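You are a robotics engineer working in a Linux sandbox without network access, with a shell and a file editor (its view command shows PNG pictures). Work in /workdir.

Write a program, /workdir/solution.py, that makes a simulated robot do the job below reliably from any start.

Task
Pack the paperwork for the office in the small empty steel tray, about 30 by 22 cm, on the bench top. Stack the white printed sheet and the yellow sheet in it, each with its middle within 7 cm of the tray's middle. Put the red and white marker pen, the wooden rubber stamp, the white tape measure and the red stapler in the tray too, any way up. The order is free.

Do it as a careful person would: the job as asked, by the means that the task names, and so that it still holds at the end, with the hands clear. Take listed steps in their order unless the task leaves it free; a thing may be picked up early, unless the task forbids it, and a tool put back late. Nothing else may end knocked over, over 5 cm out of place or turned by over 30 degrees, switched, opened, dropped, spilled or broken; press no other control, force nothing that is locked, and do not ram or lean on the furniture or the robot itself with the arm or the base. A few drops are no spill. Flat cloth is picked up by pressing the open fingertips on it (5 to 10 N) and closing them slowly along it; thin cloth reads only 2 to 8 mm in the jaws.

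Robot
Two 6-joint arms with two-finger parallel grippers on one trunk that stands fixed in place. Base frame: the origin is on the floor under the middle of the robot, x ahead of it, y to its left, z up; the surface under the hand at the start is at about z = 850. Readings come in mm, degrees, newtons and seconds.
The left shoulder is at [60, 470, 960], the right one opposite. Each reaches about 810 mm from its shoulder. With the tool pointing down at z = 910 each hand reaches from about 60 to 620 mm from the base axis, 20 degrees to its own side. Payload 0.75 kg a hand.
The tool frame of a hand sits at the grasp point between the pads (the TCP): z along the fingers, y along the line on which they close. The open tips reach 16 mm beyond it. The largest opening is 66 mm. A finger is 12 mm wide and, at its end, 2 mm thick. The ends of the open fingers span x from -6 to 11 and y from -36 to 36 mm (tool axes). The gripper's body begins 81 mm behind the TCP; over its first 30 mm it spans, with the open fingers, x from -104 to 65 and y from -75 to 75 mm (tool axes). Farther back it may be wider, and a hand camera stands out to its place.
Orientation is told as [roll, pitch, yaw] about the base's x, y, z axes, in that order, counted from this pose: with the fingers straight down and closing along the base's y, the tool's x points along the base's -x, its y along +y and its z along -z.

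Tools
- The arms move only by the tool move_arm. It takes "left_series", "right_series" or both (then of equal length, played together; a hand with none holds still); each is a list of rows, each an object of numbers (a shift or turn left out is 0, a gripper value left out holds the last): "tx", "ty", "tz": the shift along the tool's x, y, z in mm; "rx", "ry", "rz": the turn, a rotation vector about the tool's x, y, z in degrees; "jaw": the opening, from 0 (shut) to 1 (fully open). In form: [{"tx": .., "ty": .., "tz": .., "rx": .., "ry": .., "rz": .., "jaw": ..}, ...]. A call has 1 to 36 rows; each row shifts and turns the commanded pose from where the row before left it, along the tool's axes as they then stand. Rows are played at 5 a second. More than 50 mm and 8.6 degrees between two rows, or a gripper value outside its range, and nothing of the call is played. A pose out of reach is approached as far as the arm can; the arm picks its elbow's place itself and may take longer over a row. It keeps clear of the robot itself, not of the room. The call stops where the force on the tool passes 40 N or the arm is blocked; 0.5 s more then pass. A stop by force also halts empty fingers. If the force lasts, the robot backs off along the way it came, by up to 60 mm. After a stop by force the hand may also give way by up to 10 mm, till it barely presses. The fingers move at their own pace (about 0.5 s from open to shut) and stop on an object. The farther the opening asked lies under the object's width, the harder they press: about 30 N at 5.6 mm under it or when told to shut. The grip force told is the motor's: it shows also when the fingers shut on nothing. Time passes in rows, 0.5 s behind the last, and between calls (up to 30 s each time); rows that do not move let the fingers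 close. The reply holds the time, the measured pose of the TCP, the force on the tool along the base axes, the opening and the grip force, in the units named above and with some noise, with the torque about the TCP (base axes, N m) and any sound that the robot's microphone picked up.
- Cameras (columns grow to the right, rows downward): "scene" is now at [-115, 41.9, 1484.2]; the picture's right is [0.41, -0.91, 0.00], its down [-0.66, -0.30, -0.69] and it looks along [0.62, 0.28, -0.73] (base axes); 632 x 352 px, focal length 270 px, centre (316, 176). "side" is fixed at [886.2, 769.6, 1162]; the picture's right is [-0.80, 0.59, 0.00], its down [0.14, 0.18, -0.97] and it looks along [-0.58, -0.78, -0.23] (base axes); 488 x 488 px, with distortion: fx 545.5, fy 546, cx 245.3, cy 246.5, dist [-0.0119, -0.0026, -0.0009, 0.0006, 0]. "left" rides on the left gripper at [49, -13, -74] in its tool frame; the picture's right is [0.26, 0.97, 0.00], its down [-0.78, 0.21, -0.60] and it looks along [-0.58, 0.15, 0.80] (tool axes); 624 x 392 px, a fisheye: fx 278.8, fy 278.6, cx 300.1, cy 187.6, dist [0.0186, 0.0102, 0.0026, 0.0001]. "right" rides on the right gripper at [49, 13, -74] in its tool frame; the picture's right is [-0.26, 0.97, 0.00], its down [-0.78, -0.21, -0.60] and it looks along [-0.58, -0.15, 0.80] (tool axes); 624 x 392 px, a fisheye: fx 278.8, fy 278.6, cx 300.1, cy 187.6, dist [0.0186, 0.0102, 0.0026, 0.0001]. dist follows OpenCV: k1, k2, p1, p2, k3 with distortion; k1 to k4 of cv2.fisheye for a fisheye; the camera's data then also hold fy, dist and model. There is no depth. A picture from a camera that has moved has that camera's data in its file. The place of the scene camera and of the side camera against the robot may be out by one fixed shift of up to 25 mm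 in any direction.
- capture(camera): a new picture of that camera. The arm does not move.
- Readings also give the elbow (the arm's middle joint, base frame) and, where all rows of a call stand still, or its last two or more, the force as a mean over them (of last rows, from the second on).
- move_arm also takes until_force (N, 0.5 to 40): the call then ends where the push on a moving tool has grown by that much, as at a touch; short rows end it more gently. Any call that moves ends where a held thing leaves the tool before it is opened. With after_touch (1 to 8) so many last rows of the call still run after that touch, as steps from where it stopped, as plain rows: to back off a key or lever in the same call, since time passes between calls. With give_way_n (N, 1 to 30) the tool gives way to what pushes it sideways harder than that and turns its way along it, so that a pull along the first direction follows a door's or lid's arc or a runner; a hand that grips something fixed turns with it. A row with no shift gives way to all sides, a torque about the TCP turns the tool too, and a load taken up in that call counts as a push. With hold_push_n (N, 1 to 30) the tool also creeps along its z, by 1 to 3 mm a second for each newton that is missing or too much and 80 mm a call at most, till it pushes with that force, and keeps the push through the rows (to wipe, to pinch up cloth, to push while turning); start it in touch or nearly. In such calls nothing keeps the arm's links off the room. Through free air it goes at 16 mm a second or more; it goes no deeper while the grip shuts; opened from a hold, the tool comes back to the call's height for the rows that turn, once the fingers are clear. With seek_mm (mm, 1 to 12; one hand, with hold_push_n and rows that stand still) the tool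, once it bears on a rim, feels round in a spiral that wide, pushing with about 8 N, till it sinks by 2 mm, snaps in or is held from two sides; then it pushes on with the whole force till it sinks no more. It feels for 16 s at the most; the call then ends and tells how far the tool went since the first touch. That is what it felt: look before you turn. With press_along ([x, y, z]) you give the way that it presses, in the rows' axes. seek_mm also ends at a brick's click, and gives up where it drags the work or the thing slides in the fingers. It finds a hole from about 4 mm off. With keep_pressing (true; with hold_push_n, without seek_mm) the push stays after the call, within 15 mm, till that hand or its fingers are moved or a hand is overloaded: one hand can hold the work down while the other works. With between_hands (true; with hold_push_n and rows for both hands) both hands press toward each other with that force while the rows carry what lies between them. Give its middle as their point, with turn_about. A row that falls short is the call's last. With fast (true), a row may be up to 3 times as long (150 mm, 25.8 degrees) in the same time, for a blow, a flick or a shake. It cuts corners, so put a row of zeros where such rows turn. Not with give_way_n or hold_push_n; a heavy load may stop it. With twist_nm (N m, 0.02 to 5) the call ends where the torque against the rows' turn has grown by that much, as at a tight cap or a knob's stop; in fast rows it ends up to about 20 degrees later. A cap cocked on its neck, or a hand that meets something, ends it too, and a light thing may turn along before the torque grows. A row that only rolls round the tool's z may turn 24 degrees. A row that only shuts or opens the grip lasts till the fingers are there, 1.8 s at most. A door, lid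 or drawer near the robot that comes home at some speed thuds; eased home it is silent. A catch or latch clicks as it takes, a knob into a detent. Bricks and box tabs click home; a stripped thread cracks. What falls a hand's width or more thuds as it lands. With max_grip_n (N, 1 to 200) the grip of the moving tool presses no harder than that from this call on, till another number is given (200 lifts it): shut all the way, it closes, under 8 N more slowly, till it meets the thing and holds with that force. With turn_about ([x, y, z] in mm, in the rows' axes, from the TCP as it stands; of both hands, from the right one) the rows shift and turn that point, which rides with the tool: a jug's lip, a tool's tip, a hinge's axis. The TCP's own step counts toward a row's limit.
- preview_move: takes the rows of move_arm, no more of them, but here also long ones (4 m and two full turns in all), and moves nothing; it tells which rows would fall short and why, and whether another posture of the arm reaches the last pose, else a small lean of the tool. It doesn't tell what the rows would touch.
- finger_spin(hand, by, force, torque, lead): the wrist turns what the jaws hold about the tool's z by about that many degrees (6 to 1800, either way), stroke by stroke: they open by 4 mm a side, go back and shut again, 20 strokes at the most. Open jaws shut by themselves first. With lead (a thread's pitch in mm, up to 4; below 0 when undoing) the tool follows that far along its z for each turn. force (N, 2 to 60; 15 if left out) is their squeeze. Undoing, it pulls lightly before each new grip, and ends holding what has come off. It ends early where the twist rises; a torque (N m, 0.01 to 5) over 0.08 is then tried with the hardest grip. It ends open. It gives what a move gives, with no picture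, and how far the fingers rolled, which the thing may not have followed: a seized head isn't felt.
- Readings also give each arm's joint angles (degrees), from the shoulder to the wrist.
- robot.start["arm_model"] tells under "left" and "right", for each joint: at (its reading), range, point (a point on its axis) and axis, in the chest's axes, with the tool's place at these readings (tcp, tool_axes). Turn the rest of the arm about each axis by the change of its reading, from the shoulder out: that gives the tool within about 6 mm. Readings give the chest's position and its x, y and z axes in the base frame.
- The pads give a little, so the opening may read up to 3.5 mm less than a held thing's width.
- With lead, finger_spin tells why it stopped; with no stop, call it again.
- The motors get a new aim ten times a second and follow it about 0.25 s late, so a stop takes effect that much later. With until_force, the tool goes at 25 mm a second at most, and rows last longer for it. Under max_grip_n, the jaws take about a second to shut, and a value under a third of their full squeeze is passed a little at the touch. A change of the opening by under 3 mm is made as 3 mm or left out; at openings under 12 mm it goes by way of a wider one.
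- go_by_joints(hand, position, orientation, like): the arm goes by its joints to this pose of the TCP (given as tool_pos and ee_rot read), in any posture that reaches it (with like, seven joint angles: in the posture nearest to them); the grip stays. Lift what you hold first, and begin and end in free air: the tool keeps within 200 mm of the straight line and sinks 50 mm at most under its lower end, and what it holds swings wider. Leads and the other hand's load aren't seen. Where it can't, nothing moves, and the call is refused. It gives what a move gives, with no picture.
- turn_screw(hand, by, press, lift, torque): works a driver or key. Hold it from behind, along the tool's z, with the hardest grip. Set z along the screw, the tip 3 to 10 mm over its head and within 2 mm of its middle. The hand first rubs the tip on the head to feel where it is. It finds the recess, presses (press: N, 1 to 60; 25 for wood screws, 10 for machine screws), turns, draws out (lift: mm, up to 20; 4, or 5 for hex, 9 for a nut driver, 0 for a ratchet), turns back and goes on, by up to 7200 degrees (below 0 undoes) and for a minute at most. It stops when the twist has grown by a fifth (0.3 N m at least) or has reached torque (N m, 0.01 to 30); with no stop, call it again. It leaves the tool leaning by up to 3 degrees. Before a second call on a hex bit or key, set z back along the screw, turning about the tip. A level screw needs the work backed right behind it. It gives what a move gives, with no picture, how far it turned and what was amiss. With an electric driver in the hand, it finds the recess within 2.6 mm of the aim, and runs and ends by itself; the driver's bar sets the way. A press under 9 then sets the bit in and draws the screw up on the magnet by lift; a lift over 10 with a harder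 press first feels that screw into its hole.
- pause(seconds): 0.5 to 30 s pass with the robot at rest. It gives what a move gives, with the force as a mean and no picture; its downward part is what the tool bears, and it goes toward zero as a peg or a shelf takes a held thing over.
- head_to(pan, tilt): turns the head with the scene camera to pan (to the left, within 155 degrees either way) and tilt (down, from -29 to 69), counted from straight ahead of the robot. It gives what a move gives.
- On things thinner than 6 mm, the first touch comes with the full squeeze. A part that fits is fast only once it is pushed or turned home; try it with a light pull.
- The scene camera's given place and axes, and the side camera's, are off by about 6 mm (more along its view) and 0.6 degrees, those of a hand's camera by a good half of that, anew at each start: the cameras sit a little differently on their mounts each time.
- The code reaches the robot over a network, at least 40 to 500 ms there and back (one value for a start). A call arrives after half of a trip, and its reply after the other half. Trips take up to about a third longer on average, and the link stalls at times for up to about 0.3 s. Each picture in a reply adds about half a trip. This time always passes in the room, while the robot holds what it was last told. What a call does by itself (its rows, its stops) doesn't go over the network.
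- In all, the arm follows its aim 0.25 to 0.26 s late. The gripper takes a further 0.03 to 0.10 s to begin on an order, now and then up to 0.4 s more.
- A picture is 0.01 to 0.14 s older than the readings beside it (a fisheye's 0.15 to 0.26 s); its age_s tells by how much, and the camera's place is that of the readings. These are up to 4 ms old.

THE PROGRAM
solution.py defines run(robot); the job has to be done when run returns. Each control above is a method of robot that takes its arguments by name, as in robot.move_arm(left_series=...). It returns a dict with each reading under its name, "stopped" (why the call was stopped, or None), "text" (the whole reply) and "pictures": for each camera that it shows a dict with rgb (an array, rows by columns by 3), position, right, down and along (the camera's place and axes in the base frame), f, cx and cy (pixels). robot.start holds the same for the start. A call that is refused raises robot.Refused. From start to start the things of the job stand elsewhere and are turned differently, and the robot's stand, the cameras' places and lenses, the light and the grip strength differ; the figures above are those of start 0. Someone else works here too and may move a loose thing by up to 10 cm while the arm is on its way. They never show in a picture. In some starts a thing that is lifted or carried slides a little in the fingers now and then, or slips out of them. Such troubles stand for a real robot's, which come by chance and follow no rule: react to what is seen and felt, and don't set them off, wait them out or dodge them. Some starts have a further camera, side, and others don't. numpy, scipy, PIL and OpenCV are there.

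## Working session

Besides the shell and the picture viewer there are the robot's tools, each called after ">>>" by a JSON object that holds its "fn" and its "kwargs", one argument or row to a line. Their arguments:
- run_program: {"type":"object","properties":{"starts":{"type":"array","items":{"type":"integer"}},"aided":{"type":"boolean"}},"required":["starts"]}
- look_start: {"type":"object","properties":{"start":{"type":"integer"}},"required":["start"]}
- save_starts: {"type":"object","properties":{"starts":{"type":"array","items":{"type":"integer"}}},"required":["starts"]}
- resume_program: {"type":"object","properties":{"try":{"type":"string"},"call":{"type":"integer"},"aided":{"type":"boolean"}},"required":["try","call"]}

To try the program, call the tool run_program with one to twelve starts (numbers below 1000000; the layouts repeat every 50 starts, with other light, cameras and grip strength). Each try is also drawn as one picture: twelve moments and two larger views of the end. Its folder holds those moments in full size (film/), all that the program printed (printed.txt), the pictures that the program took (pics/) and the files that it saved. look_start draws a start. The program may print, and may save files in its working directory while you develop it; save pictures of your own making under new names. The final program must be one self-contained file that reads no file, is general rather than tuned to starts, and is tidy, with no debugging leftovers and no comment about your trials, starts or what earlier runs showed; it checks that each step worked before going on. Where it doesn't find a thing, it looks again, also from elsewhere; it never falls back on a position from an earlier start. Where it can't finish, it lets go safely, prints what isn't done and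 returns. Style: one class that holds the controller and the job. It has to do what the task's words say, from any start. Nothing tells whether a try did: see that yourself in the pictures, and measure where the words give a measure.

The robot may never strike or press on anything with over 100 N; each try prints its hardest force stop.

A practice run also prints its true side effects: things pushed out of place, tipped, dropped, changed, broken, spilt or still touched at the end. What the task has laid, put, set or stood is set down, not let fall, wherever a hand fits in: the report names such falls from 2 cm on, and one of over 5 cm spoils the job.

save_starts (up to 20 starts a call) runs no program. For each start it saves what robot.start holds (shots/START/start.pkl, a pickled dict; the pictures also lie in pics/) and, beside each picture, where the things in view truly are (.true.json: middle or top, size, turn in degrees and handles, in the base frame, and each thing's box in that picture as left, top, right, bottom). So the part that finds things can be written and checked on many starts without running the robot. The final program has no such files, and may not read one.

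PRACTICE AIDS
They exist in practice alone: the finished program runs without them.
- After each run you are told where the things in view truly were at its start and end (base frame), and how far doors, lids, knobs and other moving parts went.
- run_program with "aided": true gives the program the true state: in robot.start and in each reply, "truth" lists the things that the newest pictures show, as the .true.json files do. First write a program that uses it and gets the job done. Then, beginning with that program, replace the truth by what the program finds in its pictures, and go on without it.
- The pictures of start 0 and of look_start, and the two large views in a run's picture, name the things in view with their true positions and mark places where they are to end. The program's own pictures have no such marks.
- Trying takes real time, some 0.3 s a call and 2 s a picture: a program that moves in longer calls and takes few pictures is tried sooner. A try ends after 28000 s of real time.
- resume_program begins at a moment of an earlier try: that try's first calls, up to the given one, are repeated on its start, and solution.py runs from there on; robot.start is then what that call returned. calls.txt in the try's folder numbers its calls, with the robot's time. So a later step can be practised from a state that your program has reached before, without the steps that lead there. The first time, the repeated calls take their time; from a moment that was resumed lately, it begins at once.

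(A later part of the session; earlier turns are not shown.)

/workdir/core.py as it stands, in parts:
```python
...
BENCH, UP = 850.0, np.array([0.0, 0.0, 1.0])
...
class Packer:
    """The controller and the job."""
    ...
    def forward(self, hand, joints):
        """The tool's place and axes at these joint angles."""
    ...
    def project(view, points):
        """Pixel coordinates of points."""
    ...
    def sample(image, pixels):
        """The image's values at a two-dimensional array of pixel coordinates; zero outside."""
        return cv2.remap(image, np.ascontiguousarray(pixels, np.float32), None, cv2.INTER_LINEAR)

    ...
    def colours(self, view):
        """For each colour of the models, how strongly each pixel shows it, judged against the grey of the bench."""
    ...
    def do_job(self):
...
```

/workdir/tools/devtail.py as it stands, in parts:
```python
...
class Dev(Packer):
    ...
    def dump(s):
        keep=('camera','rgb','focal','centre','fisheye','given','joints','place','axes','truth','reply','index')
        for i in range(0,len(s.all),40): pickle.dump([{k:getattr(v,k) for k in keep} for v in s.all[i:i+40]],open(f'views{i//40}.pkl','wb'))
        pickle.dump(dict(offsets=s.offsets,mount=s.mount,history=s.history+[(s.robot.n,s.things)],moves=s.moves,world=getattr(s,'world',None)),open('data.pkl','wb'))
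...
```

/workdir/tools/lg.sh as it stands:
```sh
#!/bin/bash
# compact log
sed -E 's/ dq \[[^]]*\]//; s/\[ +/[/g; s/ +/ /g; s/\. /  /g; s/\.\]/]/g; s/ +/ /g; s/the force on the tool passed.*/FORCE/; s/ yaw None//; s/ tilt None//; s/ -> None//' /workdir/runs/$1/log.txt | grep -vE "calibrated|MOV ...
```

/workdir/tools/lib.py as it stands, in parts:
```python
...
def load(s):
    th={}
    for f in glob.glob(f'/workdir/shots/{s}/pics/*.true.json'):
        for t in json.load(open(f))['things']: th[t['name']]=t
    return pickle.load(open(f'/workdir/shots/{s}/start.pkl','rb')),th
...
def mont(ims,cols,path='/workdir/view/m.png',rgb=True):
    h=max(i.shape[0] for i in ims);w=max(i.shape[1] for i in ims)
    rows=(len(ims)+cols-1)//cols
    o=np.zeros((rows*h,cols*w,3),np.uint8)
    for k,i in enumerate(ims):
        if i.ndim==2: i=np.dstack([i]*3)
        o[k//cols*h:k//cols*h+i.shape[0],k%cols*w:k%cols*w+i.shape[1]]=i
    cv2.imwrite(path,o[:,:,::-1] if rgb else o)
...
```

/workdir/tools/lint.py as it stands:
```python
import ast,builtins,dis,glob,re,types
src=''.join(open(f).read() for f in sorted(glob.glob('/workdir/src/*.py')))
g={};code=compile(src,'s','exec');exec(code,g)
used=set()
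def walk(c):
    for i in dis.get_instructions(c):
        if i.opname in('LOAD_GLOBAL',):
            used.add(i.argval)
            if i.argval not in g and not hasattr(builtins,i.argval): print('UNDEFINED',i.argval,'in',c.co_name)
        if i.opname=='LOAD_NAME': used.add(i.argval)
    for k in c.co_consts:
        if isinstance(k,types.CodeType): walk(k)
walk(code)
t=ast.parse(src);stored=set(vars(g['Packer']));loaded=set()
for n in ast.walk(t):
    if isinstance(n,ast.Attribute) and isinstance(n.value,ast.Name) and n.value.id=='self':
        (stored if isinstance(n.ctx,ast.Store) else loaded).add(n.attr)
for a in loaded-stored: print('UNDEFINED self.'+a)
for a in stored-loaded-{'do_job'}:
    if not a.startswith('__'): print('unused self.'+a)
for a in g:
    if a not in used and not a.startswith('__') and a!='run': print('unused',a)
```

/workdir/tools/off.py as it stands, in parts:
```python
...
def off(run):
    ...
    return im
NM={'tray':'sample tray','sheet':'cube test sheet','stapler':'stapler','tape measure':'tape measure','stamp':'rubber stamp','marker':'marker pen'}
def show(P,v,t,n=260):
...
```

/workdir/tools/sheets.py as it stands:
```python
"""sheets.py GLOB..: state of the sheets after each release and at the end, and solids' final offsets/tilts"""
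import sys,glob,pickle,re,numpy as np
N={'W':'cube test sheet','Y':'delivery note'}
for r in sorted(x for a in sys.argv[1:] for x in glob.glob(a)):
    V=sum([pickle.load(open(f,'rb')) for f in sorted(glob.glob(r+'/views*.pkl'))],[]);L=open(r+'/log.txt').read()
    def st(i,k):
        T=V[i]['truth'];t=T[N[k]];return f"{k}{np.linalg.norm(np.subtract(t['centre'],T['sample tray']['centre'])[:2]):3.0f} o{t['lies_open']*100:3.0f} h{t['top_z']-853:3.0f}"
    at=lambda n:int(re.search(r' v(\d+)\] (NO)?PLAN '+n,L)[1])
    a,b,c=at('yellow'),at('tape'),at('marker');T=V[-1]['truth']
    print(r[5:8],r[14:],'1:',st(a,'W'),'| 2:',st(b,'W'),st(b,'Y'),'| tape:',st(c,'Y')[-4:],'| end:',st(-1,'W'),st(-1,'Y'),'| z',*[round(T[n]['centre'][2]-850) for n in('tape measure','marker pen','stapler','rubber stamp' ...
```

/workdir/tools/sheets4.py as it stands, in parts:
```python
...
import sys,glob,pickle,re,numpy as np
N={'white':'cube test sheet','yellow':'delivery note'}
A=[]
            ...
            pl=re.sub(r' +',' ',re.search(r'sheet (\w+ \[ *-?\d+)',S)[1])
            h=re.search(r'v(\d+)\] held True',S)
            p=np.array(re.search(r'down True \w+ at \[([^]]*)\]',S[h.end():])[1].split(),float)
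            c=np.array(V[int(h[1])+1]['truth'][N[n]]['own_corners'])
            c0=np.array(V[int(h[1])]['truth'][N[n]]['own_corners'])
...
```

```bash
cd /workdir && cat tools/evoff.py | head -30; cat tools/lib.py | head -50; wc -l tools/devtail.py; cat tools/build.sh
```

```text
import sys,re,glob;sys.path.insert(0,'/workdir/tools')
from off import *
from multiprocessing import Pool
def f(r):
    P,V=off(r);L=open(f'/workdir/runs/{r}/log.txt').read().split('\n');out=[];th=None
    for l in L:
        m=re.search(r'\] confirm (marker|stapler) True \[\s*(-?\d+)\.\s+(-?\d+)\.\] yaw (-?\d+) att (-?\d+)',l)
        if m: th=P.lay(m[1],(int(m[5]),0),(int(m[2]),int(m[3])),float(m[4]))
        if 'PLAN' in l: th=None
        m=re.search(r' v(\d+)\] held ',l)
        if m and th and float(l.split(' w ')[1].split()[0])>8:
            v=V[int(m[1])];res=[]
            for s in (0,-65,-45,45,65):
                t=P.lay(th.kind,th.attitude,th.spot+s*th.axes[:2,0],th.yaw)
                res.append(P.off_centre(t,v))
            out.append(f'{th.kind[0]}{res}');th=None
    return r,out
rs=sorted(x[5:] for a in sys.argv[1:] for x in glob.glob(a))
with Pool(4) as p:
    for r,o in p.map(f,rs): print(r,*o)
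import json,glob,pickle,cv2,numpy as np
from scipy.spatial.transform import Rotation as Rot
from scipy.optimize import least_squares
np.set_printoptions(precision=1,suppress=True,linewidth=160)
def load(s):
    th={}
    for f in glob.glob(f'/workdir/shots/{s}/pics/*.true.json'):
        for t in json.load(open(f))['things']: th[t['name']]=t
    return pickle.load(open(f'/workdir/shots/{s}/start.pkl','rb')),th
def loadpic(path):
    p=json.load(open(path[:-4]+'.json')); p['rgb']=cv2.imread(path)[:,:,::-1].copy(); return p
class Cam:
    def __init__(s,p):
        s.rgb=p['rgb'];s.pos=np.array(p['position'],float)
        R=np.array([p['right'],p['down'],p['along']],float).T
        s.R=Rot.from_matrix(R).as_matrix()
        s.f=np.array([p['f'],p.get('fy',p['f'])]);s.c=np.array([p['cx'],p['cy']]);s.model=p.get('model');s.k=p.get('dist')
    def proj(s,P,R=None,pos=None):
        R=s.R if R is None else R; pos=s.pos if pos is None else pos
        q=(np.asarray(P,float)-pos)@R
        if s.model=='fisheye':
            r=np.hypot(q[...,0],q[...,1])+1e-9;t=np.arctan2(r,q[...,2]);k=s.k;t2=t*t
            d=t*(1+t2*(k[0]+t2*(k[1]+t2*(k[2]+t2*k[3]))))
            return q[...,:2]*(d/r)[...,None]*s.f+s.c
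        return q[...,:2]/q[...,2:]*s.f+s.c
    def top(s,x0,x1,y0,y1,z=850,res=1.0):
        X,Y=np.meshgrid(np.arange(x1,x0,-res),np.arange(y1,y0,-res),indexing='ij')
        uv=s.proj(np.stack([X,Y,np.full_like(X,z)],-1)).astype(np.float32)
        return cv2.remap(s.rgb,uv[...,0],uv[...,1],cv2.INTER_CUBIC)
def mont(ims,cols,path='/workdir/view/m.png',rgb=True):
    h=max(i.shape[0] for i in ims);w=max(i.shape[1] for i in ims)
    rows=(len(ims)+cols-1)//cols
    o=np.zeros((rows*h,cols*w,3),np.uint8)
    for k,i in enumerate(ims):
        if i.ndim==2: i=np.dstack([i]*3)
        o[k//cols*h:k//cols*h+i.shape[0],k%cols*w:k%cols*w+i.shape[1]]=i
    cv2.imwrite(path,o[:,:,::-1] if rgb else o)
def boxpts(t):
    c=np.array(t['centre']);sz=np.array(t['size'])/2
    R=Rot.from_euler('z',t['yaw'],degrees=True).as_matrix()
    return np.array([c+R@(sz*[a,b,z]) for z in(-1,1) for a,b in((1,1),(1,-1),(-1,-1),(-1,1))])
94 tools/devtail.py
#!/bin/bash
# build.sh [experiment.py]   (no argument: final build)
cd /workdir
cat src/[0-8]*.py > core.py
if [ -z "$1" ]; then cat src/*.py > solution.py; else cat core.py tools/devtail.py $1 > solution.py; fi
python3 -c "import ast;ast.parse(open('solution.py').read())"
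awk 'length>120{print FILENAME":"FNR" too long"}' src/*.py
python3 tools/lint.py
```

```bash
cd /workdir && cat tools/off.py | head -30; cat > tools/hang.py <<'E'
import sys,re,glob;sys.path.insert(0,'/workdir/tools')
from off import *
import pickle
N={'white':'cube test sheet','yellow':'delivery note'}
out=[]
for r in sorted(x[5:] for a in sys.argv[1:] for x in glob.glob(a)):
    P,V=off(r);L=open(f'/workdir/runs/{r}/log.txt').read()
    for n in N:
        S=L[L.index('PLAN '+n):]
        h=re.search(r'v(\d+)\] held True',S);i=int(h[1])+1
        v=V[i];p,ax=P.forward(v.camera,v.joints+P.offsets[v.camera][:6])
        c=np.array(v.truth[N[n]]['own_corners']);c0=np.array(V[i-1].truth[N[n]]['own_corners'])
        pairs=[(0,1),(2,3)] if np.linalg.norm(c0[0]-c0[1])<170 else [(1,2),(3,0)]
        e=sorted([((c[list(q)].mean(0)-p)@ax[:,1],p[2]-c[list(q),2].mean(),p[2]-c[list(q),2].min()) for q in pairs])
        T=v.truth['sample tray']
        drag=(np.array(V[i+1].truth[N['white']]['centre'])-V[i].truth[N['white']]['centre'])@ax[:,1] if n=='yellow' else 0
        end=(np.array(V[i+1].truth[N[n]]['centre'])-T['centre'])@ax[:,1]
        out.append(dict(run=r,name=n,view={k:getattr(v,k) for k in('camera','rgb','focal','centre','fisheye','place','axes','clear')},p=p,ax=ax,e=np.array(e),tray=(T['centre'][:2],T['yaw']),drag=drag,end=end))
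pickle.dump(out,open('/tmp/hang.pkl','wb'));print(len(out))
for o in out:
    if o['name']=='yellow': print(o['run'],o['e'].round().astype(int).tolist(),round(o['drag']),round(o['end']))
E
python3 tools/hang.py 'runs/02[5-9]*' 'runs/03[3456]*' | head -60
```

```text
"""offline: a Packer fed with saved views"""
import sys,pickle,os,importlib,time
sys.path.insert(0,'/workdir');sys.path.insert(0,'/workdir/tools')
os.system('cd /workdir; cat src/[0-8]*.py > core.tmp$$; mv core.tmp$$ core.py')
from lib import *
import core
from core import *
def off(run):
    d=pickle.load(open(f'/workdir/runs/{run}/data.pkl','rb'))
    if 'views' not in d:
        import glob
        d['views']=sum([pickle.load(open(f,'rb')) for f in sorted(glob.glob(f'/workdir/runs/{run}/views*.pkl'))],[])
    P=Packer.__new__(Packer);P.offsets=d['offsets'];P.mount=d['mount'];P.note=lambda *a:None;P.data=d
    V=[SimpleNamespace(**v) for v in d['views']]
    for v in V: v.clear=P.clear_pixels(v,v.reply.get(v.camera+'_width'))
    return P,V
SETS=['006_start0','005_start1','005_start2']+[f'006_start{i}' for i in range(3,14)]
def virt(P,v,c,half=60,n=300,up=(0,0,1)):
    """pinhole crop aimed at c; returns image and projector"""
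    c=np.array(c,float);z=c-v.place;D=np.linalg.norm(z);z/=D
    up=np.array(up,float)
    if abs(z@up)>0.98: up=np.array([1,0,0.])
    x=np.cross(z,up);x/=np.linalg.norm(x);y=np.cross(z,x)
    g=(np.arange(n)+.5-n/2)*2*half/n
    pts=c+g[None,:,None]*x+g[:,None,None]*y
    im=cv2.remap(v.rgb,P.project(v,pts),None,cv2.INTER_CUBIC)
    def pr(p):
        q=np.asarray(p,float)-v.place;s=D/(q@z)
        return np.stack([q@x*s,q@y*s],-1)*n/2/half+n/2-.5
    return im,pr
108
025_start26 [[-71, 74, 83], [66, 76, 84]] 30 8
025_start27 [[-62, 82, 86], [60, 82, 91]] 7 13
025_start28 [[-69, 75, 85], [71, 70, 77]] 29 18
025_start29 [[-60, 85, 90], [62, 80, 88]] 12 11
025_start30 [[-64, 80, 88], [71, 71, 81]] 19 16
025_start31 [[-58, 78, 85], [68, 75, 82]] 1 -1
026_start32 [[-71, 70, 80], [68, 77, 84]] 24 19
026_start33 [[-91, 35, 50], [75, 62, 67]] -15 -13
026_start34 [[-55, 88, 96], [49, 91, 94]] -16 -5
026_start35 [[-82, 52, 67], [98, 24, 42]] -10 -8
026_start36 [[-80, 62, 72], [85, 36, 52]] 27 18
026_start37 [[-90, 45, 59], [71, 65, 73]] -3 -5
027_start50 [[-74, 72, 83], [64, 77, 84]] 16 13
027_start51 [[-59, 79, 87], [76, 69, 79]] 1 -36
027_start54 [[-59, 82, 90], [58, 87, 94]] 22 13
027_start55 [[-81, 59, 67], [73, 65, 71]] 21 18
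027_start57 [[-68, 65, 67], [89, 63, 81]] 25 24
027_start59 [[-77, 68, 75], [70, 67, 75]] 18 13
028_start52 [[-69, 76, 83], [58, 80, 86]] 27 17
028_start53 [[-59, 80, 89], [70, 77, 85]] -20 1
028_start56 [[-55, 80, 85], [67, 83, 87]] -8 -11
028_start58 [[-86, 34, 50], [84, 53, 63]] 0 -14
028_start60 [[-76, 65, 68], [75, 65, 73]] 26 14
028_start63 [[-82, 63, 74], [72, 64, 68]] 26 18
029_start58 [[-87, 33, 48], [74, 69, 73]] -17 -6
029_start61 [[-63, 84, 91], [58, 82, 89]] 23 17
029_start62 [[-57, 82, 88], [68, 79, 83]] 26 16
029_start64 [[-69, 74, 82], [67, 77, 83]] -3 -5
029_start65 [[-62, 77, 87], [69, 77, 86]] 22 15
029_start67 [[-71, 75, 84], [63, 77, 83]] 22 18
033_start62 [[-58, 81, 86], [65, 81, 87]] 26 16
033_start66 [[-59, 83, 89], [60, 83, 88]] -2 -7
033_start68 [[-62, 81, 92], [62, 82, 88]] -12 6
033_start69 [[-91, 17, 37], [82, 50, 65]] 0 -2
033_start70 [[-75, 71, 78], [73, 62, 70]] 9 11
033_start71 [[-74, 69, 80], [64, 76, 83]] -4 -4
034_start72 [[-69, 72, 82], [68, 73, 79]] 29 20
034_start73 [[-56, 83, 89], [61, 84, 90]] 25 13
034_start74 [[-69, 73, 81], [60, 82, 88]] -10 -1
034_start75 [[-92, 34, 50], [60, 73, 78]] 29 17
034_start76 [[-67, 73, 83], [65, 78, 86]] -27 -9
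034_start77 [[-59, 85, 87], [79, 56, 75]] -30 -2
035_start78 [[-72, 73, 82], [68, 74, 82]] 35 20
035_start79 [[-56, 87, 91], [55, 86, 91]] 23 16
035_start80 [[-73, 68, 75], [76, 64, 71]] 36 20
035_start81 [[-76, 59, 68], [83, 58, 67]] -6 -1
035_start82 [[-66, 75, 85], [76, 66, 74]] -6 -4
035_start83 [[-82, 61, 68], [68, 69, 77]] 0 4
036_start80 [[-80, 60, 70], [78, 61, 68]] 37 10
036_start82 [[-58, 82, 89], [69, 75, 82]] -3 -2
036_start84 [[-71, 72, 82], [67, 76, 84]] -30 -15
036_start85 [[-81, 54, 63], [86, 65, 71]] -29 -14
036_start86 [[-89, 44, 57], [84, 41, 54]] 24 17
036_start87 [[-70, 80, 88], [57, 81, 91]] -31 -19
```

```bash
cd /workdir && cat > tools/hang2.py <<'E'
import sys;sys.path.insert(0,'/workdir/tools')
from off import *
D=pickle.load(open('/tmp/hang.pkl','rb'));P=Packer.__new__(Packer)
D.sort(key=lambda o:abs(o['e'][:,0]).min())
ims=[]
for o in D[:8]+D[30::25]:
    v=SimpleNamespace(**o['view']);P.colours(v)
    im=v.rgb[:200,130:480].copy()
    cv2.putText(im,f"{o['run'][9:]} {o['e'][:,0].round()}",(2,192),0,.5,(0,255,0),1)
    ims.append(im)
mont(ims,4)
E
python3 tools/hang2.py
cat > exp/relB.py <<'E'

SHEET_SPREAD = 30.0
def experiment(d):
    d.do_job()
E
tools/build.sh exp/relB.py
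```

```text
(no output)
```

View /workdir/view/m.png

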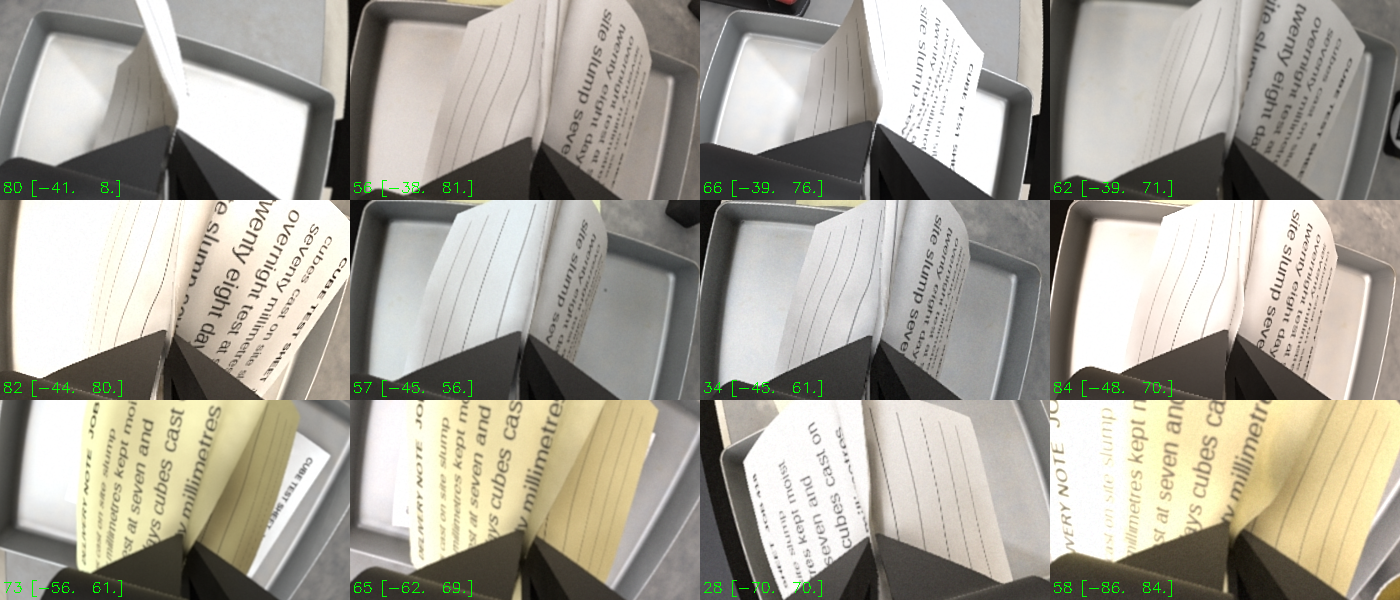

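```bash
cd /workdir && cat > tools/hang3.py <<'E'
import sys;sys.path.insert(0,'/workdir/tools')
from off import *
D=pickle.load(open('/tmp/hang.pkl','rb'));P=Packer.__new__(Packer)
R=[]
for o in D:
    v=SimpleNamespace(**o['view']);C=P.colours(v)
    across=o['ax'][:,1];along=np.cross(across,UP)
    foot=np.r_[o['p'][:2],BENCH]
    for k,s in enumerate((-1,1)):
        pts=np.array([[foot+s*y*across+x*along for y in range(35,76,2)] for x in range(-60,71,2)])
        px=P.project(v,pts);cl=P.sample(v.clear,px)>0
        e=P.sample(C['edge'],px)[cl];i=P.sample(C['ink'],px)[cl]
        R.append((round(np.percentile(e,95)) if len(e) else -1,round(e.mean()) if len(e) else -1,round(i.mean()) if len(e) else -1,int(cl.sum()),o['run'],o['name'],s,o['e'][k].round().tolist()))
R.sort()
for r in R[:16]: print(r)
print(np.percentile([r[3] for r in R],[0,5,50,100]))
E
python3 tools/hang3.py
```

```text
(8, 5, 0, 112, '036_start80', 'white', 1, [8.0, 116.0, 118.0])
(25, 16, 0, 127, '028_start58', 'white', -1, [-62.0, 79.0, 82.0])
(67, 29, 102, 937, '033_start62', 'white', -1, [-39.0, 92.0, 99.0])
(69, 22, 140, 759, '027_start59', 'white', -1, [-55.0, 68.0, 77.0])
(73, 22, 138, 1216, '036_start82', 'white', -1, [-49.0, 90.0, 97.0])
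(76, 25, 119, 1095, '029_start64', 'white', -1, [-48.0, 90.0, 99.0])
(77, 23, 118, 1202, '035_start82', 'white', -1, [-44.0, 92.0, 97.0])
(77, 38, 0, 214, '033_start66', 'white', -1, [-39.0, 73.0, 85.0])
(82, 37, 183, 926, '029_start62', 'white', -1, [-50.0, 87.0, 95.0])
(85, 41, 164, 313, '035_start80', 'white', -1, [-53.0, 63.0, 81.0])
(91, 38, 92, 836, '028_start56', 'white', -1, [-38.0, 74.0, 82.0])
(92, 28, 185, 1055, '029_start67', 'white', 1, [66.0, 79.0, 89.0])
(92, 42, 223, 1171, '027_start51', 'white', -1, [-54.0, 83.0, 92.0])
(96, 43, 0, 344, '036_start80', 'white', -1, [-41.0, 72.0, 88.0])
(102, 42, 156, 784, '034_start74', 'white', -1, [-48.0, 71.0, 75.0])
(102, 46, 0, 1163, '036_start86', 'white', -1, [-52.0, 90.0, 96.0])
[   4.   236.5 1172.  1355. ]
```

>>> {"fn": "run_program", "kwargs": {
  "starts": [76,77,82,83,130,110],
  "aided": true
}}

```text
start 76: the program ran to its end; ended at 373 s after 191 calls; force stops 0; side effects: none; picture: runs/037_start76/film.png
truly, at the start (base frame, mm): cube test sheet middle [360.0, -90.0, 850.0], its own corners [[443.0, 8.0, 850.0], [295.0, 21.0, 850.0], [277.0, -188.0, 850.0], [425.0, -201.0, 850.0]], 100% lying open; sample tray middle [390.0, 150.0, 872.0], turned 0.0 degrees; delivery note middle [360.0, 390.0, 850.0], its own corners [[421.0, 503.0, 850.0], [274.0, 485.0, 850.0], [299.0, 277.0, 850.0], [446.0, 295.0, 850.0]], 100% lying open; marker pen middle [550.0, -316.0, 859.0], turned -141.0 degrees; rubber stamp middle [385.0, -279.0, 889.0], turned 31.0 degrees; stapler middle [636.0, -49.0, 866.0], turned -137.0 degrees; tape measure middle [522.0, 332.0, 883.0], turned 90.0 degrees; stapler arm middle [635.0, -50.0, 891.0], turned to -0.0 degrees (shut 0.0, open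 9.0); rebound hammer plunger middle [650.0, 267.0, 875.0], slid to -0.0 (shut 0.0, open 60.0); mould oil pot middle [680.0, 130.0, 872.0], turned -90.0 degrees
truly, at the end (base frame, mm): cube test sheet middle [376.0, 152.0, 857.0], its own corners [[283.0, 224.0, 862.0], [287.0, 76.0, 854.0], [471.0, 79.0, 854.0], [469.0, 227.0, 854.0]], 90% lying open; sample tray middle [390.0, 150.0, 872.0], turned 0.0 degrees; delivery note middle [396.0, 149.0, 868.0], its own corners [[494.0, 82.0, 854.0], [482.0, 230.0, 854.0], [317.0, 216.0, 922.0], [325.0, 69.0, 910.0]], 84% lying open; marker pen middle [290.0, 139.0, 863.0], turned -74.0 degrees; rubber stamp middle [488.0, 97.0, 893.0], turned 69.0 degrees; stapler middle [391.0, 171.0, 877.0], turned -104.0 degrees; tape measure middle [459.0, 192.0, 888.0], turned 75.0 degrees; probe thermometer middle [290.0, -670.0, 860.0], turned -90.0 degrees; cover meter middle [400.0, -731.0, 893.0], turned -90.0 degrees; mould of fresh concrete middle [590.0, -550.0, 906.0], turned -90.0 degrees; mould of fresh concrete middle [590.0, -720.0, 906.0], turned -90.0 degrees; rebound hammer middle [650.0, 420.0, 877.0], turned -90.0 degrees; duster middle [365.0, 815.0, 863.0], its own corners [[427.0, 887.0, 852.0], [437.0, 812.0, 856.0], [282.0, 773.0, 851.0], [316.0, 868.0, 851.0]], 36% lying open; stapler arm middle [393.0, 171.0, 902.0], turned to -0.0 degrees (shut 0.0, open 9.0); bench scale tare button middle [694.0, -410.0, 914.0], slid to -0.0 (shut 0.0, open 2.0); concrete cube middle [350.0, -900.0, 900.0], turned -90.0 degrees
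truly, parts that move: stapler arm turns from 0 (shut) to 9 (open) degrees: -0 at the start, -0 to -0 on the way, -0 at the end; rebound hammer plunger slides from 0 (shut) to 60 (open) mm: -0 at the start, -0 to -0 on the way, -0 at the end; bench scale tare button slides from 0 (shut) to 2 (open) mm: -0 at the start, -0 to -0 on the way, -0 at the end; ultrasonic pulse tester sliding probe slides from 0 (shut) to 46 (open) mm: 0 at the start, 0 to 0 on the way, 0 at the end; ultrasonic pulse tester power switch turns from 0 (shut) to 60 (open) degrees: 0 at the start, 0 to 0 on the way, 0 at the end; ultrasonic pulse tester pulse button slides from 0 (shut) to 4 (open) mm: -0 at the start, -0 to -0 on the way, -0 at the end; cube height gauge jaw slides from 0 (shut) to 80 (open) mm: 0.3 at the start, 0.3 to 0.3 on the way, 0.3 at the end; tag printer lid turns from 0 (shut) to 85 (open) degrees: -0 at the start, -0 to -0 on the way, -0 at the end
Everything is in the tray.

start 77: the program ran to its end; ended at 397 s after 199 calls; force stops 1, the hardest at 40 N; side effects: none; picture: runs/037_start77/film.png
truly, at the start (base frame, mm): cube test sheet middle [410.0, -140.0, 850.0], its own corners [[493.0, -42.0, 850.0], [345.0, -29.0, 850.0], [327.0, -238.0, 850.0], [475.0, -251.0, 850.0]], 100% lying open; sample tray middle [440.0, 100.0, 872.0], turned 0.0 degrees; delivery note middle [410.0, 340.0, 850.0], its own corners [[471.0, 453.0, 850.0], [324.0, 435.0, 850.0], [349.0, 227.0, 850.0], [496.0, 245.0, 850.0]], 100% lying open; marker pen middle [502.0, -331.0, 859.0], turned -145.0 degrees; rubber stamp middle [381.0, -413.0, 889.0], turned -61.0 degrees; stapler middle [646.0, -159.0, 866.0], turned -157.0 degrees; tape measure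 middle [608.0, 270.0, 883.0], turned -111.0 degrees; stapler arm middle [645.0, -160.0, 891.0], turned to -0.0 degrees (shut 0.0, open 9.0)
truly, at the end (base frame, mm): cube test sheet middle [408.0, 87.0, 857.0], its own corners [[314.0, 169.0, 859.0], [301.0, 21.0, 854.0], [510.0, 12.0, 861.0], [506.0, 160.0, 854.0]], 97% lying open; sample tray middle [440.0, 100.0, 872.0], turned 0.0 degrees; delivery note middle [446.0, 100.0, 863.0], its own corners [[543.0, 32.0, 854.0], [535.0, 180.0, 854.0], [356.0, 164.0, 904.0], [358.0, 21.0, 869.0]], 88% lying open; marker pen middle [336.0, 97.0, 863.0], turned -95.0 degrees; rubber stamp middle [536.0, 47.0, 893.0], turned -45.0 degrees; stapler middle [427.0, 93.0, 877.0], turned -105.0 degrees; tape measure middle [510.0, 126.0, 888.0], turned -136.0 degrees; probe thermometer middle [340.0, -720.0, 860.0], turned -90.0 degrees; duster middle [415.0, 765.0, 863.0], its own corners [[476.0, 837.0, 852.0], [487.0, 762.0, 856.0], [332.0, 723.0, 851.0], [366.0, 818.0, 851.0]], 36% lying open; mould of fresh concrete middle [640.0, -600.0, 906.0], turned -90.0 degrees; cover meter middle [450.0, -781.0, 893.0], turned -90.0 degrees; mould of fresh concrete middle [640.0, -770.0, 906.0], turned -90.0 degrees; bench scale tare button middle [744.0, -460.0, 914.0], slid to -0.0 (shut 0.0, open 2.0); rebound hammer middle [700.0, 370.0, 877.0], turned -90.0 degrees
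truly, parts that move: stapler arm turns from 0 (shut) to 9 (open) degrees: -0 at the start, -0 to -0 on the way, -0 at the end; bench scale tare button slides from 0 (shut) to 2 (open) mm: -0 at the start, -0 to -0 on the way, -0 at the end; rebound hammer plunger slides from 0 (shut) to 60 (open) mm: -0 at the start, -0 to -0 on the way, -0 at the end; ultrasonic pulse tester sliding probe slides from 0 (shut) to 46 (open) mm: 0 at the start, 0 to 0 on the way, 0 at the end; ultrasonic pulse tester power switch turns from 0 (shut) to 60 (open) degrees: 0 at the start, 0 to 0 on the way, 0 at the end; ultrasonic pulse tester pulse button slides from 0 (shut) to 4 (open) mm: -0 at the start, -0 to -0 on the way, -0 at the end; cube height gauge jaw slides from 0 (shut) to 80 (open) mm: 0.3 at the start, 0.3 to 0.3 on the way, 0.3 at the end; tag printer lid turns from 0 (shut) to 85 (open) degrees: -0 at the start, -0 to -0 on the way, -0 at the end
Everything is in the tray.

start 82: the program ran to its end; ended at 424 s after 194 calls; force stops 1, the hardest at 40 N; side effects: none; picture: runs/037_start82/film.png
truly, at the start (base frame, mm): cube test sheet middle [360.0, -40.0, 850.0], its own corners [[443.0, 58.0, 850.0], [295.0, 71.0, 850.0], [277.0, -138.0, 850.0], [425.0, -151.0, 850.0]], 100% lying open; sample tray middle [390.0, 200.0, 872.0], turned 0.0 degrees; delivery note middle [360.0, 440.0, 850.0], its own corners [[421.0, 553.0, 850.0], [274.0, 535.0, 850.0], [299.0, 327.0, 850.0], [446.0, 345.0, 850.0]], 100% lying open; marker pen middle [553.0, -283.0, 859.0], turned 137.0 degrees; rubber stamp middle [298.0, -289.0, 889.0], turned 132.0 degrees; stapler middle [524.0, 10.0, 866.0], turned -149.0 degrees; tape measure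 middle [562.0, 375.0, 883.0], turned -4.0 degrees; stapler arm middle [523.0, 9.0, 891.0], turned to -0.0 degrees (shut 0.0, open 9.0); rebound hammer plunger middle [650.0, 317.0, 875.0], slid to -0.0 (shut 0.0, open 60.0); mould oil pot middle [680.0, 180.0, 872.0], turned -90.0 degrees
truly, at the end (base frame, mm): cube test sheet middle [399.0, 195.0, 855.0], its own corners [[308.0, 283.0, 854.0], [288.0, 137.0, 854.0], [481.0, 103.0, 854.0], [515.0, 248.0, 854.0]], 100% lying open; sample tray middle [390.0, 200.0, 872.0], turned 0.0 degrees; delivery note middle [399.0, 202.0, 857.0], its own corners [[491.0, 123.0, 854.0], [499.0, 271.0, 855.0], [307.0, 281.0, 855.0], [298.0, 134.0, 854.0]], 95% lying open; marker pen middle [299.0, 187.0, 862.0], turned -89.0 degrees; rubber stamp middle [485.0, 129.0, 894.0], turned 159.0 degrees; stapler middle [362.0, 190.0, 871.0], turned -104.0 degrees; tape measure middle [461.0, 227.0, 888.0], turned -30.0 degrees; probe thermometer middle [290.0, -620.0, 860.0], turned -90.0 degrees; cover meter middle [400.0, -681.0, 893.0], turned -90.0 degrees; mould of fresh concrete middle [590.0, -500.0, 906.0], turned -90.0 degrees; mould of fresh concrete middle [590.0, -670.0, 906.0], turned -90.0 degrees; rebound hammer middle [650.0, 470.0, 877.0], turned -90.0 degrees; stapler arm middle [361.0, 189.0, 896.0], turned to -0.0 degrees (shut 0.0, open 9.0); concrete cube middle [350.0, -850.0, 900.0], turned -90.0 degrees; rebound hammer plunger middle [650.0, 317.0, 875.0], slid to -0.0 (shut 0.0, open 60.0); bench scale tare button middle [694.0, -360.0, 914.0], slid to -0.0 (shut 0.0, open 2.0)
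truly, parts that move: stapler arm turns from 0 (shut) to 9 (open) degrees: -0 at the start, -0 to -0 on the way, -0 at the end; rebound hammer plunger slides from 0 (shut) to 60 (open) mm: -0 at the start, -0 to -0 on the way, -0 at the end; bench scale tare button slides from 0 (shut) to 2 (open) mm: -0 at the start, -0 to -0 on the way, -0 at the end; ultrasonic pulse tester sliding probe slides from 0 (shut) to 46 (open) mm: 0 at the start, 0 to 0 on the way, 0 at the end; ultrasonic pulse tester power switch turns from 0 (shut) to 60 (open) degrees: 0 at the start, 0 to 0 on the way, 0 at the end; ultrasonic pulse tester pulse button slides from 0 (shut) to 4 (open) mm: -0 at the start, -0 to -0 on the way, -0 at the end; cube height gauge jaw slides from 0 (shut) to 80 (open) mm: 0.3 at the start, 0.3 to 0.3 on the way, 0.3 at the end; tag printer print button slides from 0 (shut) to 4 (open) mm: -0 at the start, -0 to -0 on the way, -0 at the end
Everything is in the tray.

start 83: the program ran to its end; ended at 384 s after 195 calls; force stops 1, the hardest at 40 N; side effects: none; picture: runs/037_start83/film.png
truly, at the start (base frame, mm): cube test sheet middle [360.0, -90.0, 850.0], its own corners [[443.0, 8.0, 850.0], [295.0, 21.0, 850.0], [277.0, -188.0, 850.0], [425.0, -201.0, 850.0]], 100% lying open; sample tray middle [390.0, 150.0, 872.0], turned 0.0 degrees; delivery note middle [360.0, 390.0, 850.0], its own corners [[421.0, 503.0, 850.0], [274.0, 485.0, 850.0], [299.0, 277.0, 850.0], [446.0, 295.0, 850.0]], 100% lying open; marker pen middle [465.0, -276.0, 859.0], turned 82.0 degrees; rubber stamp middle [314.0, -353.0, 889.0], turned 17.0 degrees; stapler middle [586.0, -78.0, 866.0], turned 170.0 degrees; tape measure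 middle [543.0, 329.0, 883.0], turned -64.0 degrees; stapler arm middle [585.0, -78.0, 891.0], turned to -0.0 degrees (shut 0.0, open 9.0); rebound hammer plunger middle [650.0, 267.0, 875.0], slid to -0.0 (shut 0.0, open 60.0); mould oil pot middle [680.0, 130.0, 872.0], turned -90.0 degrees
truly, at the end (base frame, mm): cube test sheet middle [394.0, 150.0, 856.0], its own corners [[297.0, 233.0, 863.0], [285.0, 85.0, 856.0], [489.0, 65.0, 854.0], [506.0, 212.0, 854.0]], 100% lying open; sample tray middle [390.0, 150.0, 872.0], turned 0.0 degrees; delivery note middle [390.0, 150.0, 858.0], its own corners [[490.0, 81.0, 854.0], [482.0, 229.0, 854.0], [289.0, 216.0, 864.0], [301.0, 69.0, 857.0]], 93% lying open; marker pen middle [268.0, 128.0, 864.0], turned 103.0 degrees; rubber stamp middle [475.0, 93.0, 894.0], turned 49.0 degrees; stapler middle [360.0, 169.0, 872.0], turned -105.0 degrees; tape measure middle [460.0, 192.0, 888.0], turned -77.0 degrees; probe thermometer middle [290.0, -670.0, 860.0], turned -90.0 degrees; mould of fresh concrete middle [590.0, -550.0, 906.0], turned -90.0 degrees; cover meter middle [400.0, -731.0, 893.0], turned -90.0 degrees; mould of fresh concrete middle [590.0, -720.0, 906.0], turned -90.0 degrees; duster middle [365.0, 815.0, 863.0], its own corners [[427.0, 887.0, 852.0], [437.0, 812.0, 856.0], [282.0, 773.0, 851.0], [316.0, 868.0, 851.0]], 36% lying open; rebound hammer middle [650.0, 420.0, 877.0], turned -90.0 degrees; stapler arm middle [357.0, 168.0, 897.0], turned to -0.0 degrees (shut 0.0, open 9.0); bench scale tare button middle [694.0, -410.0, 914.0], slid to -0.0 (shut 0.0, open 2.0); concrete cube middle [350.0, -900.0, 900.0], turned -90.0 degrees
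truly, parts that move: stapler arm turns from 0 (shut) to 9 (open) degrees: -0 at the start, -0 to -0 on the way, -0 at the end; rebound hammer plunger slides from 0 (shut) to 60 (open) mm: -0 at the start, -0 to -0 on the way, -0 at the end; ultrasonic pulse tester sliding probe slides from 0 (shut) to 46 (open) mm: 0 at the start, 0 to 0 on the way, 0 at the end; ultrasonic pulse tester pulse button slides from 0 (shut) to 4 (open) mm: -0 at the start, -0 to -0 on the way, -0 at the end; bench scale tare button slides from 0 (shut) to 2 (open) mm: -0 at the start, -0 to -0 on the way, -0 at the end; ultrasonic pulse tester power switch turns from 0 (shut) to 60 (open) degrees: 0 at the start, 0 to 0 on the way, 0 at the end; cube height gauge jaw slides from 0 (shut) to 80 (open) mm: 0.3 at the start, 0.3 to 0.3 on the way, 0.3 at the end; tag printer lid turns from 0 (shut) to 85 (open) degrees: -0 at the start, -0 to -0 on the way, -0 at the end
Everything is in the tray.

start 130: the program ran to its end; ended at 514 s after 247 calls; force stops 2, the hardest at 40 N; side effects: none; picture: runs/037_start130/film.png
truly, at the start (base frame, mm): cube test sheet middle [410.0, -90.0, 850.0], its own corners [[493.0, 8.0, 850.0], [345.0, 21.0, 850.0], [327.0, -188.0, 850.0], [475.0, -201.0, 850.0]], 100% lying open; sample tray middle [440.0, 150.0, 872.0], turned 0.0 degrees; delivery note middle [410.0, 390.0, 850.0], its own corners [[471.0, 503.0, 850.0], [324.0, 485.0, 850.0], [349.0, 277.0, 850.0], [496.0, 295.0, 850.0]], 100% lying open; marker pen middle [616.0, -259.0, 859.0], turned -95.0 degrees; rubber stamp middle [336.0, -343.0, 889.0], turned -113.0 degrees; stapler middle [659.0, -45.0, 866.0], turned 168.0 degrees; tape measure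 middle [753.0, 235.0, 883.0], turned -139.0 degrees; stapler arm middle [658.0, -45.0, 891.0], turned to -0.0 degrees (shut 0.0, open 9.0); rebound hammer plunger middle [700.0, 268.0, 875.0], slid to -0.0 (shut 0.0, open 60.0); mould oil pot middle [730.0, 130.0, 872.0], turned -90.0 degrees
truly, at the end (base frame, mm): cube test sheet middle [448.0, 156.0, 857.0], its own corners [[549.0, 86.0, 874.0], [545.0, 231.0, 854.0], [348.0, 230.0, 854.0], [347.0, 82.0, 854.0]], 95% lying open; sample tray middle [440.0, 150.0, 872.0], turned 0.0 degrees; delivery note middle [443.0, 149.0, 863.0], its own corners [[554.0, 101.0, 869.0], [519.0, 242.0, 855.0], [328.0, 191.0, 855.0], [372.0, 51.0, 862.0]], 91% lying open; marker pen middle [679.0, -335.0, 860.0], turned -84.0 degrees; rubber stamp middle [341.0, 94.0, 893.0], turned -42.0 degrees; stapler middle [415.0, 183.0, 875.0], turned -131.0 degrees; tape measure middle [517.0, 177.0, 888.0], turned -102.0 degrees; probe thermometer middle [340.0, -670.0, 860.0], turned -90.0 degrees; cover meter middle [450.0, -731.0, 893.0], turned -90.0 degrees; mould of fresh concrete middle [640.0, -550.0, 906.0], turned -90.0 degrees; duster middle [415.0, 815.0, 863.0], its own corners [[476.0, 887.0, 852.0], [487.0, 812.0, 856.0], [332.0, 773.0, 851.0], [366.0, 868.0, 851.0]], 36% lying open; stapler arm middle [411.0, 183.0, 900.0], turned to -0.0 degrees (shut 0.0, open 9.0); mould of fresh concrete middle [640.0, -720.0, 906.0], turned -90.0 degrees; rebound hammer middle [699.0, 420.0, 877.0], turned -91.0 degrees; bench scale tare button middle [744.0, -410.0, 914.0], slid to -0.0 (shut 0.0, open 2.0); concrete cube middle [400.0, -900.0, 900.0], turned -90.0 degrees
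truly, parts that move: stapler arm turns from 0 (shut) to 9 (open) degrees: -0 at the start, -0 to -0 on the way, -0 at the end; rebound hammer plunger slides from 0 (shut) to 60 (open) mm: -0 at the start, -0 to -0 on the way, -0 at the end; bench scale tare button slides from 0 (shut) to 2 (open) mm: -0 at the start, -0 to -0 on the way, -0 at the end; ultrasonic pulse tester sliding probe slides from 0 (shut) to 46 (open) mm: 0 at the start, 0 to 0 on the way, 0 at the end; ultrasonic pulse tester power switch turns from 0 (shut) to 60 (open) degrees: 0 at the start, 0 to 0 on the way, 0 at the end; ultrasonic pulse tester pulse button slides from 0 (shut) to 4 (open) mm: -0 at the start, -0 to -0 on the way, -0 at the end; cube height gauge jaw slides from 0 (shut) to 80 (open) mm: 0.3 at the start, 0.3 to 0.3 on the way, 0.3 at the end; tag printer print button slides from 0 (shut) to 4 (open) mm: -0 at the start, -0 to -0 on the way, -0 at the end
Not in the tray: marker

start 110: the program ran to its end; ended at 363 s after 184 calls; force stops 0; side effects: none; picture: runs/037_start110/film.png
truly, at the start (base frame, mm): cube test sheet middle [410.0, -90.0, 850.0], its own corners [[493.0, 8.0, 850.0], [345.0, 21.0, 850.0], [327.0, -188.0, 850.0], [475.0, -201.0, 850.0]], 100% lying open; sample tray middle [440.0, 150.0, 872.0], turned 0.0 degrees; delivery note middle [410.0, 390.0, 850.0], its own corners [[471.0, 503.0, 850.0], [324.0, 485.0, 850.0], [349.0, 277.0, 850.0], [496.0, 295.0, 850.0]], 100% lying open; marker pen middle [442.0, -278.0, 859.0], turned 3.0 degrees; rubber stamp middle [443.0, -330.0, 889.0], turned -177.0 degrees; stapler middle [665.0, -115.0, 866.0], turned 170.0 degrees; tape measure middle [629.0, 357.0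, 883.0], turned -68.0 degrees; stapler arm middle [664.0, -115.0, 891.0], turned to -0.0 degrees (shut 0.0, open 9.0)
truly, at the end (base frame, mm): cube test sheet middle [485.0, 157.0, 858.0], its own corners [[542.0, 74.0, 862.0], [559.0, 221.0, 863.0], [496.0, 239.0, 854.0], [517.0, 93.0, 855.0]], 59% lying open; sample tray middle [440.0, 150.0, 872.0], turned 0.0 degrees; delivery note middle [445.0, 157.0, 862.0], its own corners [[539.0, 96.0, 867.0], [521.0, 241.0, 856.0], [347.0, 210.0, 878.0], [377.0, 66.0, 859.0]], 83% lying open; marker pen middle [356.0, 133.0, 863.0], turned 91.0 degrees; rubber stamp middle [323.0, 94.0, 893.0], turned -86.0 degrees; stapler middle [418.0, 143.0, 871.0], turned -88.0 degrees; tape measure middle [512.0, 179.0, 888.0], turned -90.0 degrees; probe thermometer middle [340.0, -670.0, 860.0], turned -90.0 degrees; cover meter middle [450.0, -731.0, 893.0], turned -90.0 degrees; mould of fresh concrete middle [640.0, -550.0, 906.0], turned -90.0 degrees; duster middle [415.0, 815.0, 863.0], its own corners [[476.0, 887.0, 852.0], [487.0, 812.0, 856.0], [332.0, 773.0, 851.0], [366.0, 868.0, 851.0]], 36% lying open; mould of fresh concrete middle [640.0, -720.0, 906.0], turned -90.0 degrees; rebound hammer middle [700.0, 420.0, 877.0], turned -90.0 degrees; stapler arm middle [417.0, 141.0, 896.0], turned to -0.0 degrees (shut 0.0, open 9.0); bench scale tare button middle [744.0, -410.0, 914.0], slid to -0.0 (shut 0.0, open 2.0); concrete cube middle [400.0, -900.0, 900.0], turned -90.0 degrees
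truly, parts that move: stapler arm turns from 0 (shut) to 9 (open) degrees: -0 at the start, -0 to -0 on the way, -0 at the end; bench scale tare button slides from 0 (shut) to 2 (open) mm: -0 at the start, -0 to -0 on the way, -0 at the end; rebound hammer plunger slides from 0 (shut) to 60 (open) mm: -0 at the start, -0 to -0 on the way, -0 at the end; ultrasonic pulse tester sliding probe slides from 0 (shut) to 46 (open) mm: 0 at the start, 0 to 0 on the way, 0 at the end; ultrasonic pulse tester power switch turns from 0 (shut) to 60 (open) degrees: 0 at the start, 0 to 0 on the way, 0 at the end; ultrasonic pulse tester pulse button slides from 0 (shut) to 4 (open) mm: -0 at the start, -0 to -0 on the way, -0 at the end; cube height gauge jaw slides from 0 (shut) to 80 (open) mm: 0.3 at the start, 0.3 to 0.3 on the way, 0.3 at the end; tag printer print button slides from 0 (shut) to 4 (open) mm: -0 at the start, -0 to -0 on the way, -0 at the end
Everything is in the tray.
```

```bash
cd /workdir; python3 tools/sheets.py 'runs/037*' | cut -c1-170; python3 tools/sheets4.py 'runs/037*' | head -5; tools/lg.sh 037_start130 190 | sed -n '/PLAN marker/,$p' | head -70
```

```text
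037 110 1: W 32 o 51 h 47 | 2: W 49 o 51 h 61 Y  3 o 79 h 78 | tape: h152 | end: W 46 o 59 h 31 Y  9 o 83 h 34 | z 38 13 21 43
037 130 1: W  9 o 71 h 50 | 2: W 14 o 86 h 49 Y  1 o 87 h 70 | tape: h 91 | end: W 10 o 95 h 27 Y  3 o 91 h 50 | z 38 10 25 43
037 76 1: W  5 o 90 h 24 | 2: W 14 o 89 h 24 Y  7 o 81 h 73 | tape: h 72 | end: W 14 o 90 h 28 Y  6 o 84 h 69 | z 38 13 27 43
037 77 1: W 23 o 93 h 28 | 2: W 34 o 94 h 34 Y  5 o 88 h 61 | tape: h 65 | end: W 35 o 97 h 28 Y  6 o 88 h 51 | z 38 13 27 43
037 82 1: W  2 o 95 h 48 | 2: W  7 o 94 h 63 Y  2 o 91 h 65 | tape: h 27 | end: W 10 o100 h 13 Y  9 o 95 h 23 | z 38 12 21 44
037 83 1: W 10 o 94 h 44 | 2: W  7 o 96 h 34 Y  2 o 90 h 61 | tape: h 63 | end: W  4 o100 h 10 Y  0 o 93 h 32 | z 38 14 22 44
('037_start110', 'white', 'left [35', -12, 41, 66, 106, 62)
('037_start130', 'white', 'left [35', 21, 53, 65, 116, 58)
('037_start83', 'white', 'left [25', 51, 58, 106, 64, 57)
('037_start76', 'white', 'left [25', 54, 56, 104, 76, 70)
('037_start82', 'white', 'left [10', 55, 84, 86, 160, 85)
[133 282s v41] PLAN marker right [35 0 0] 1.36 True [357 135] 364 3s
 >> call 136 MOVED marker pen [616.0, -259.0, 859.0] -> [637.0, -286.0, 858.0] yaw -95.0 -> -92.0 tilt 39
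 >> call 137 MOVED marker pen [637.0, -286.0, 858.0] -> [679.0, -335.0, 860.0] yaw -92.0 -> -84.0 tilt 54
[138 304s v42] confirm marker False [606 -264] yaw 260 att 0 score 0.02 | truth d [-72 72] z 860.0 yaw -84.0 tilt 54 shift [-7.5 1.5] [-40 -70]
[144 316s v45] spot marker True [677 -342] yaw 276 att 0 score 0.88 | truth d [-2 -7] z 860.0 yaw -84.0 tilt 54
[144 316s v45] NOPLAN marker
[144 316s v45] PLAN stapler right [-50 8 10] 7.48 True [413 176] 416 3s
[148 329s v46] confirm stapler True [653 -50] yaw 168 att 0 score 0.76 | truth d [-6 -5] z 866.0 yaw 168.0 tilt 0 shift [-3 0] [-12 2]
[150 333s v46] down True right at [626.1 -44.9 891.1] err [-0.2 0.5 -1.9] [-0.1 0.2 0.3] F [-19.6, -21.4, 3.0] w 62.9 0.1
[153 336s v47] held True right at [626.8 -44.3 892 ] err [0.5 1.1 -1 ] [0.3 -0.1 0.2] F [-20.3, -21.5, 1.8] w 34.5 26.6
[154 339s v47] lifted True right at [623.3 -64.9 976.4] err [0 0 0] [0 0 0] F [0.7, 1.5, -11.3] w 34.2 26.9
 >> call 157 MOVED cube test sheet [453.0, 156.0, 869.0] -> [449.0, 155.0, 860.0]
 >> call 157 MOVED delivery note [449.0, 149.0, 886.0] -> [443.0, 147.0, 870.0]
[158 348s v48] down True right at [395.4 156.8 902.8] err [0.7 0.2 6.8] [0.5 -0.5 0.1] F [-4.2, -8.9, 5.2] w 34.5 27.5
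[162 352s v49] confirm stapler True [412 181] yaw 229 att 0 score 0.65 | truth d [-3 -2] z 875.0 yaw -131.0 tilt 7 shift [-1.5 4.5] [12 24]
[162 352s v49] PLAN stamp right [-20 0 0] 0.44 True [342 93] 431 2s
[166 362s v50] confirm stamp True [334 -346] yaw 63 att 0 score 0.82 | truth d [-2 -3] z 889.0 yaw -113.0 tilt 0 shift [3 0] [2 0]
[168 365s v50] down True right at [335.5 -346.2 914.6] err [0.9 -0.2 -0.9] [0.2 -0.3 -0.1] F [0.4, -1.1, 6.2] w 60.9 0.1
[171 368s v51] held True right at [335.4 -346.2 914.1] err [0.8 -0.2 -1.4] [0.1 -0.2 -0.1] F [-0.2, 0.1, 5.0] w 28.7 33.0
[172 371s v51] lifted True right at [332.4 -347.6 1006.4] err [0 0 0] [0 0 0] F [2.6, -0.6, -9.8] w 28.7 33.3
[176 381s v52] down True right at [339 96.5 918.9] err [-3.6 2.9 0.4] [0.1 -0.1 0.2] F [13.9, 26.8, 8.3] w 28.7 32.8
[180 386s v53] confirm stamp True [344 96] yaw 138 att 0 score 0.81 | truth d [3 2] z 893.0 yaw -42.0 tilt 2 shift [1.5 3 ] [2 2]
[245 483s v82] spot tray True [440 148] yaw 360 att 0 score 0.58 | truth d [0 -2] z 872.0 yaw 0.0 tilt 0
[245 483s v82] spot marker True [676 -342] yaw 275 att 0 score 0.85 | truth d [-3 -7] z 860.0 yaw -84.0 tilt 54
[245 483s v82] NOPLAN marker
```

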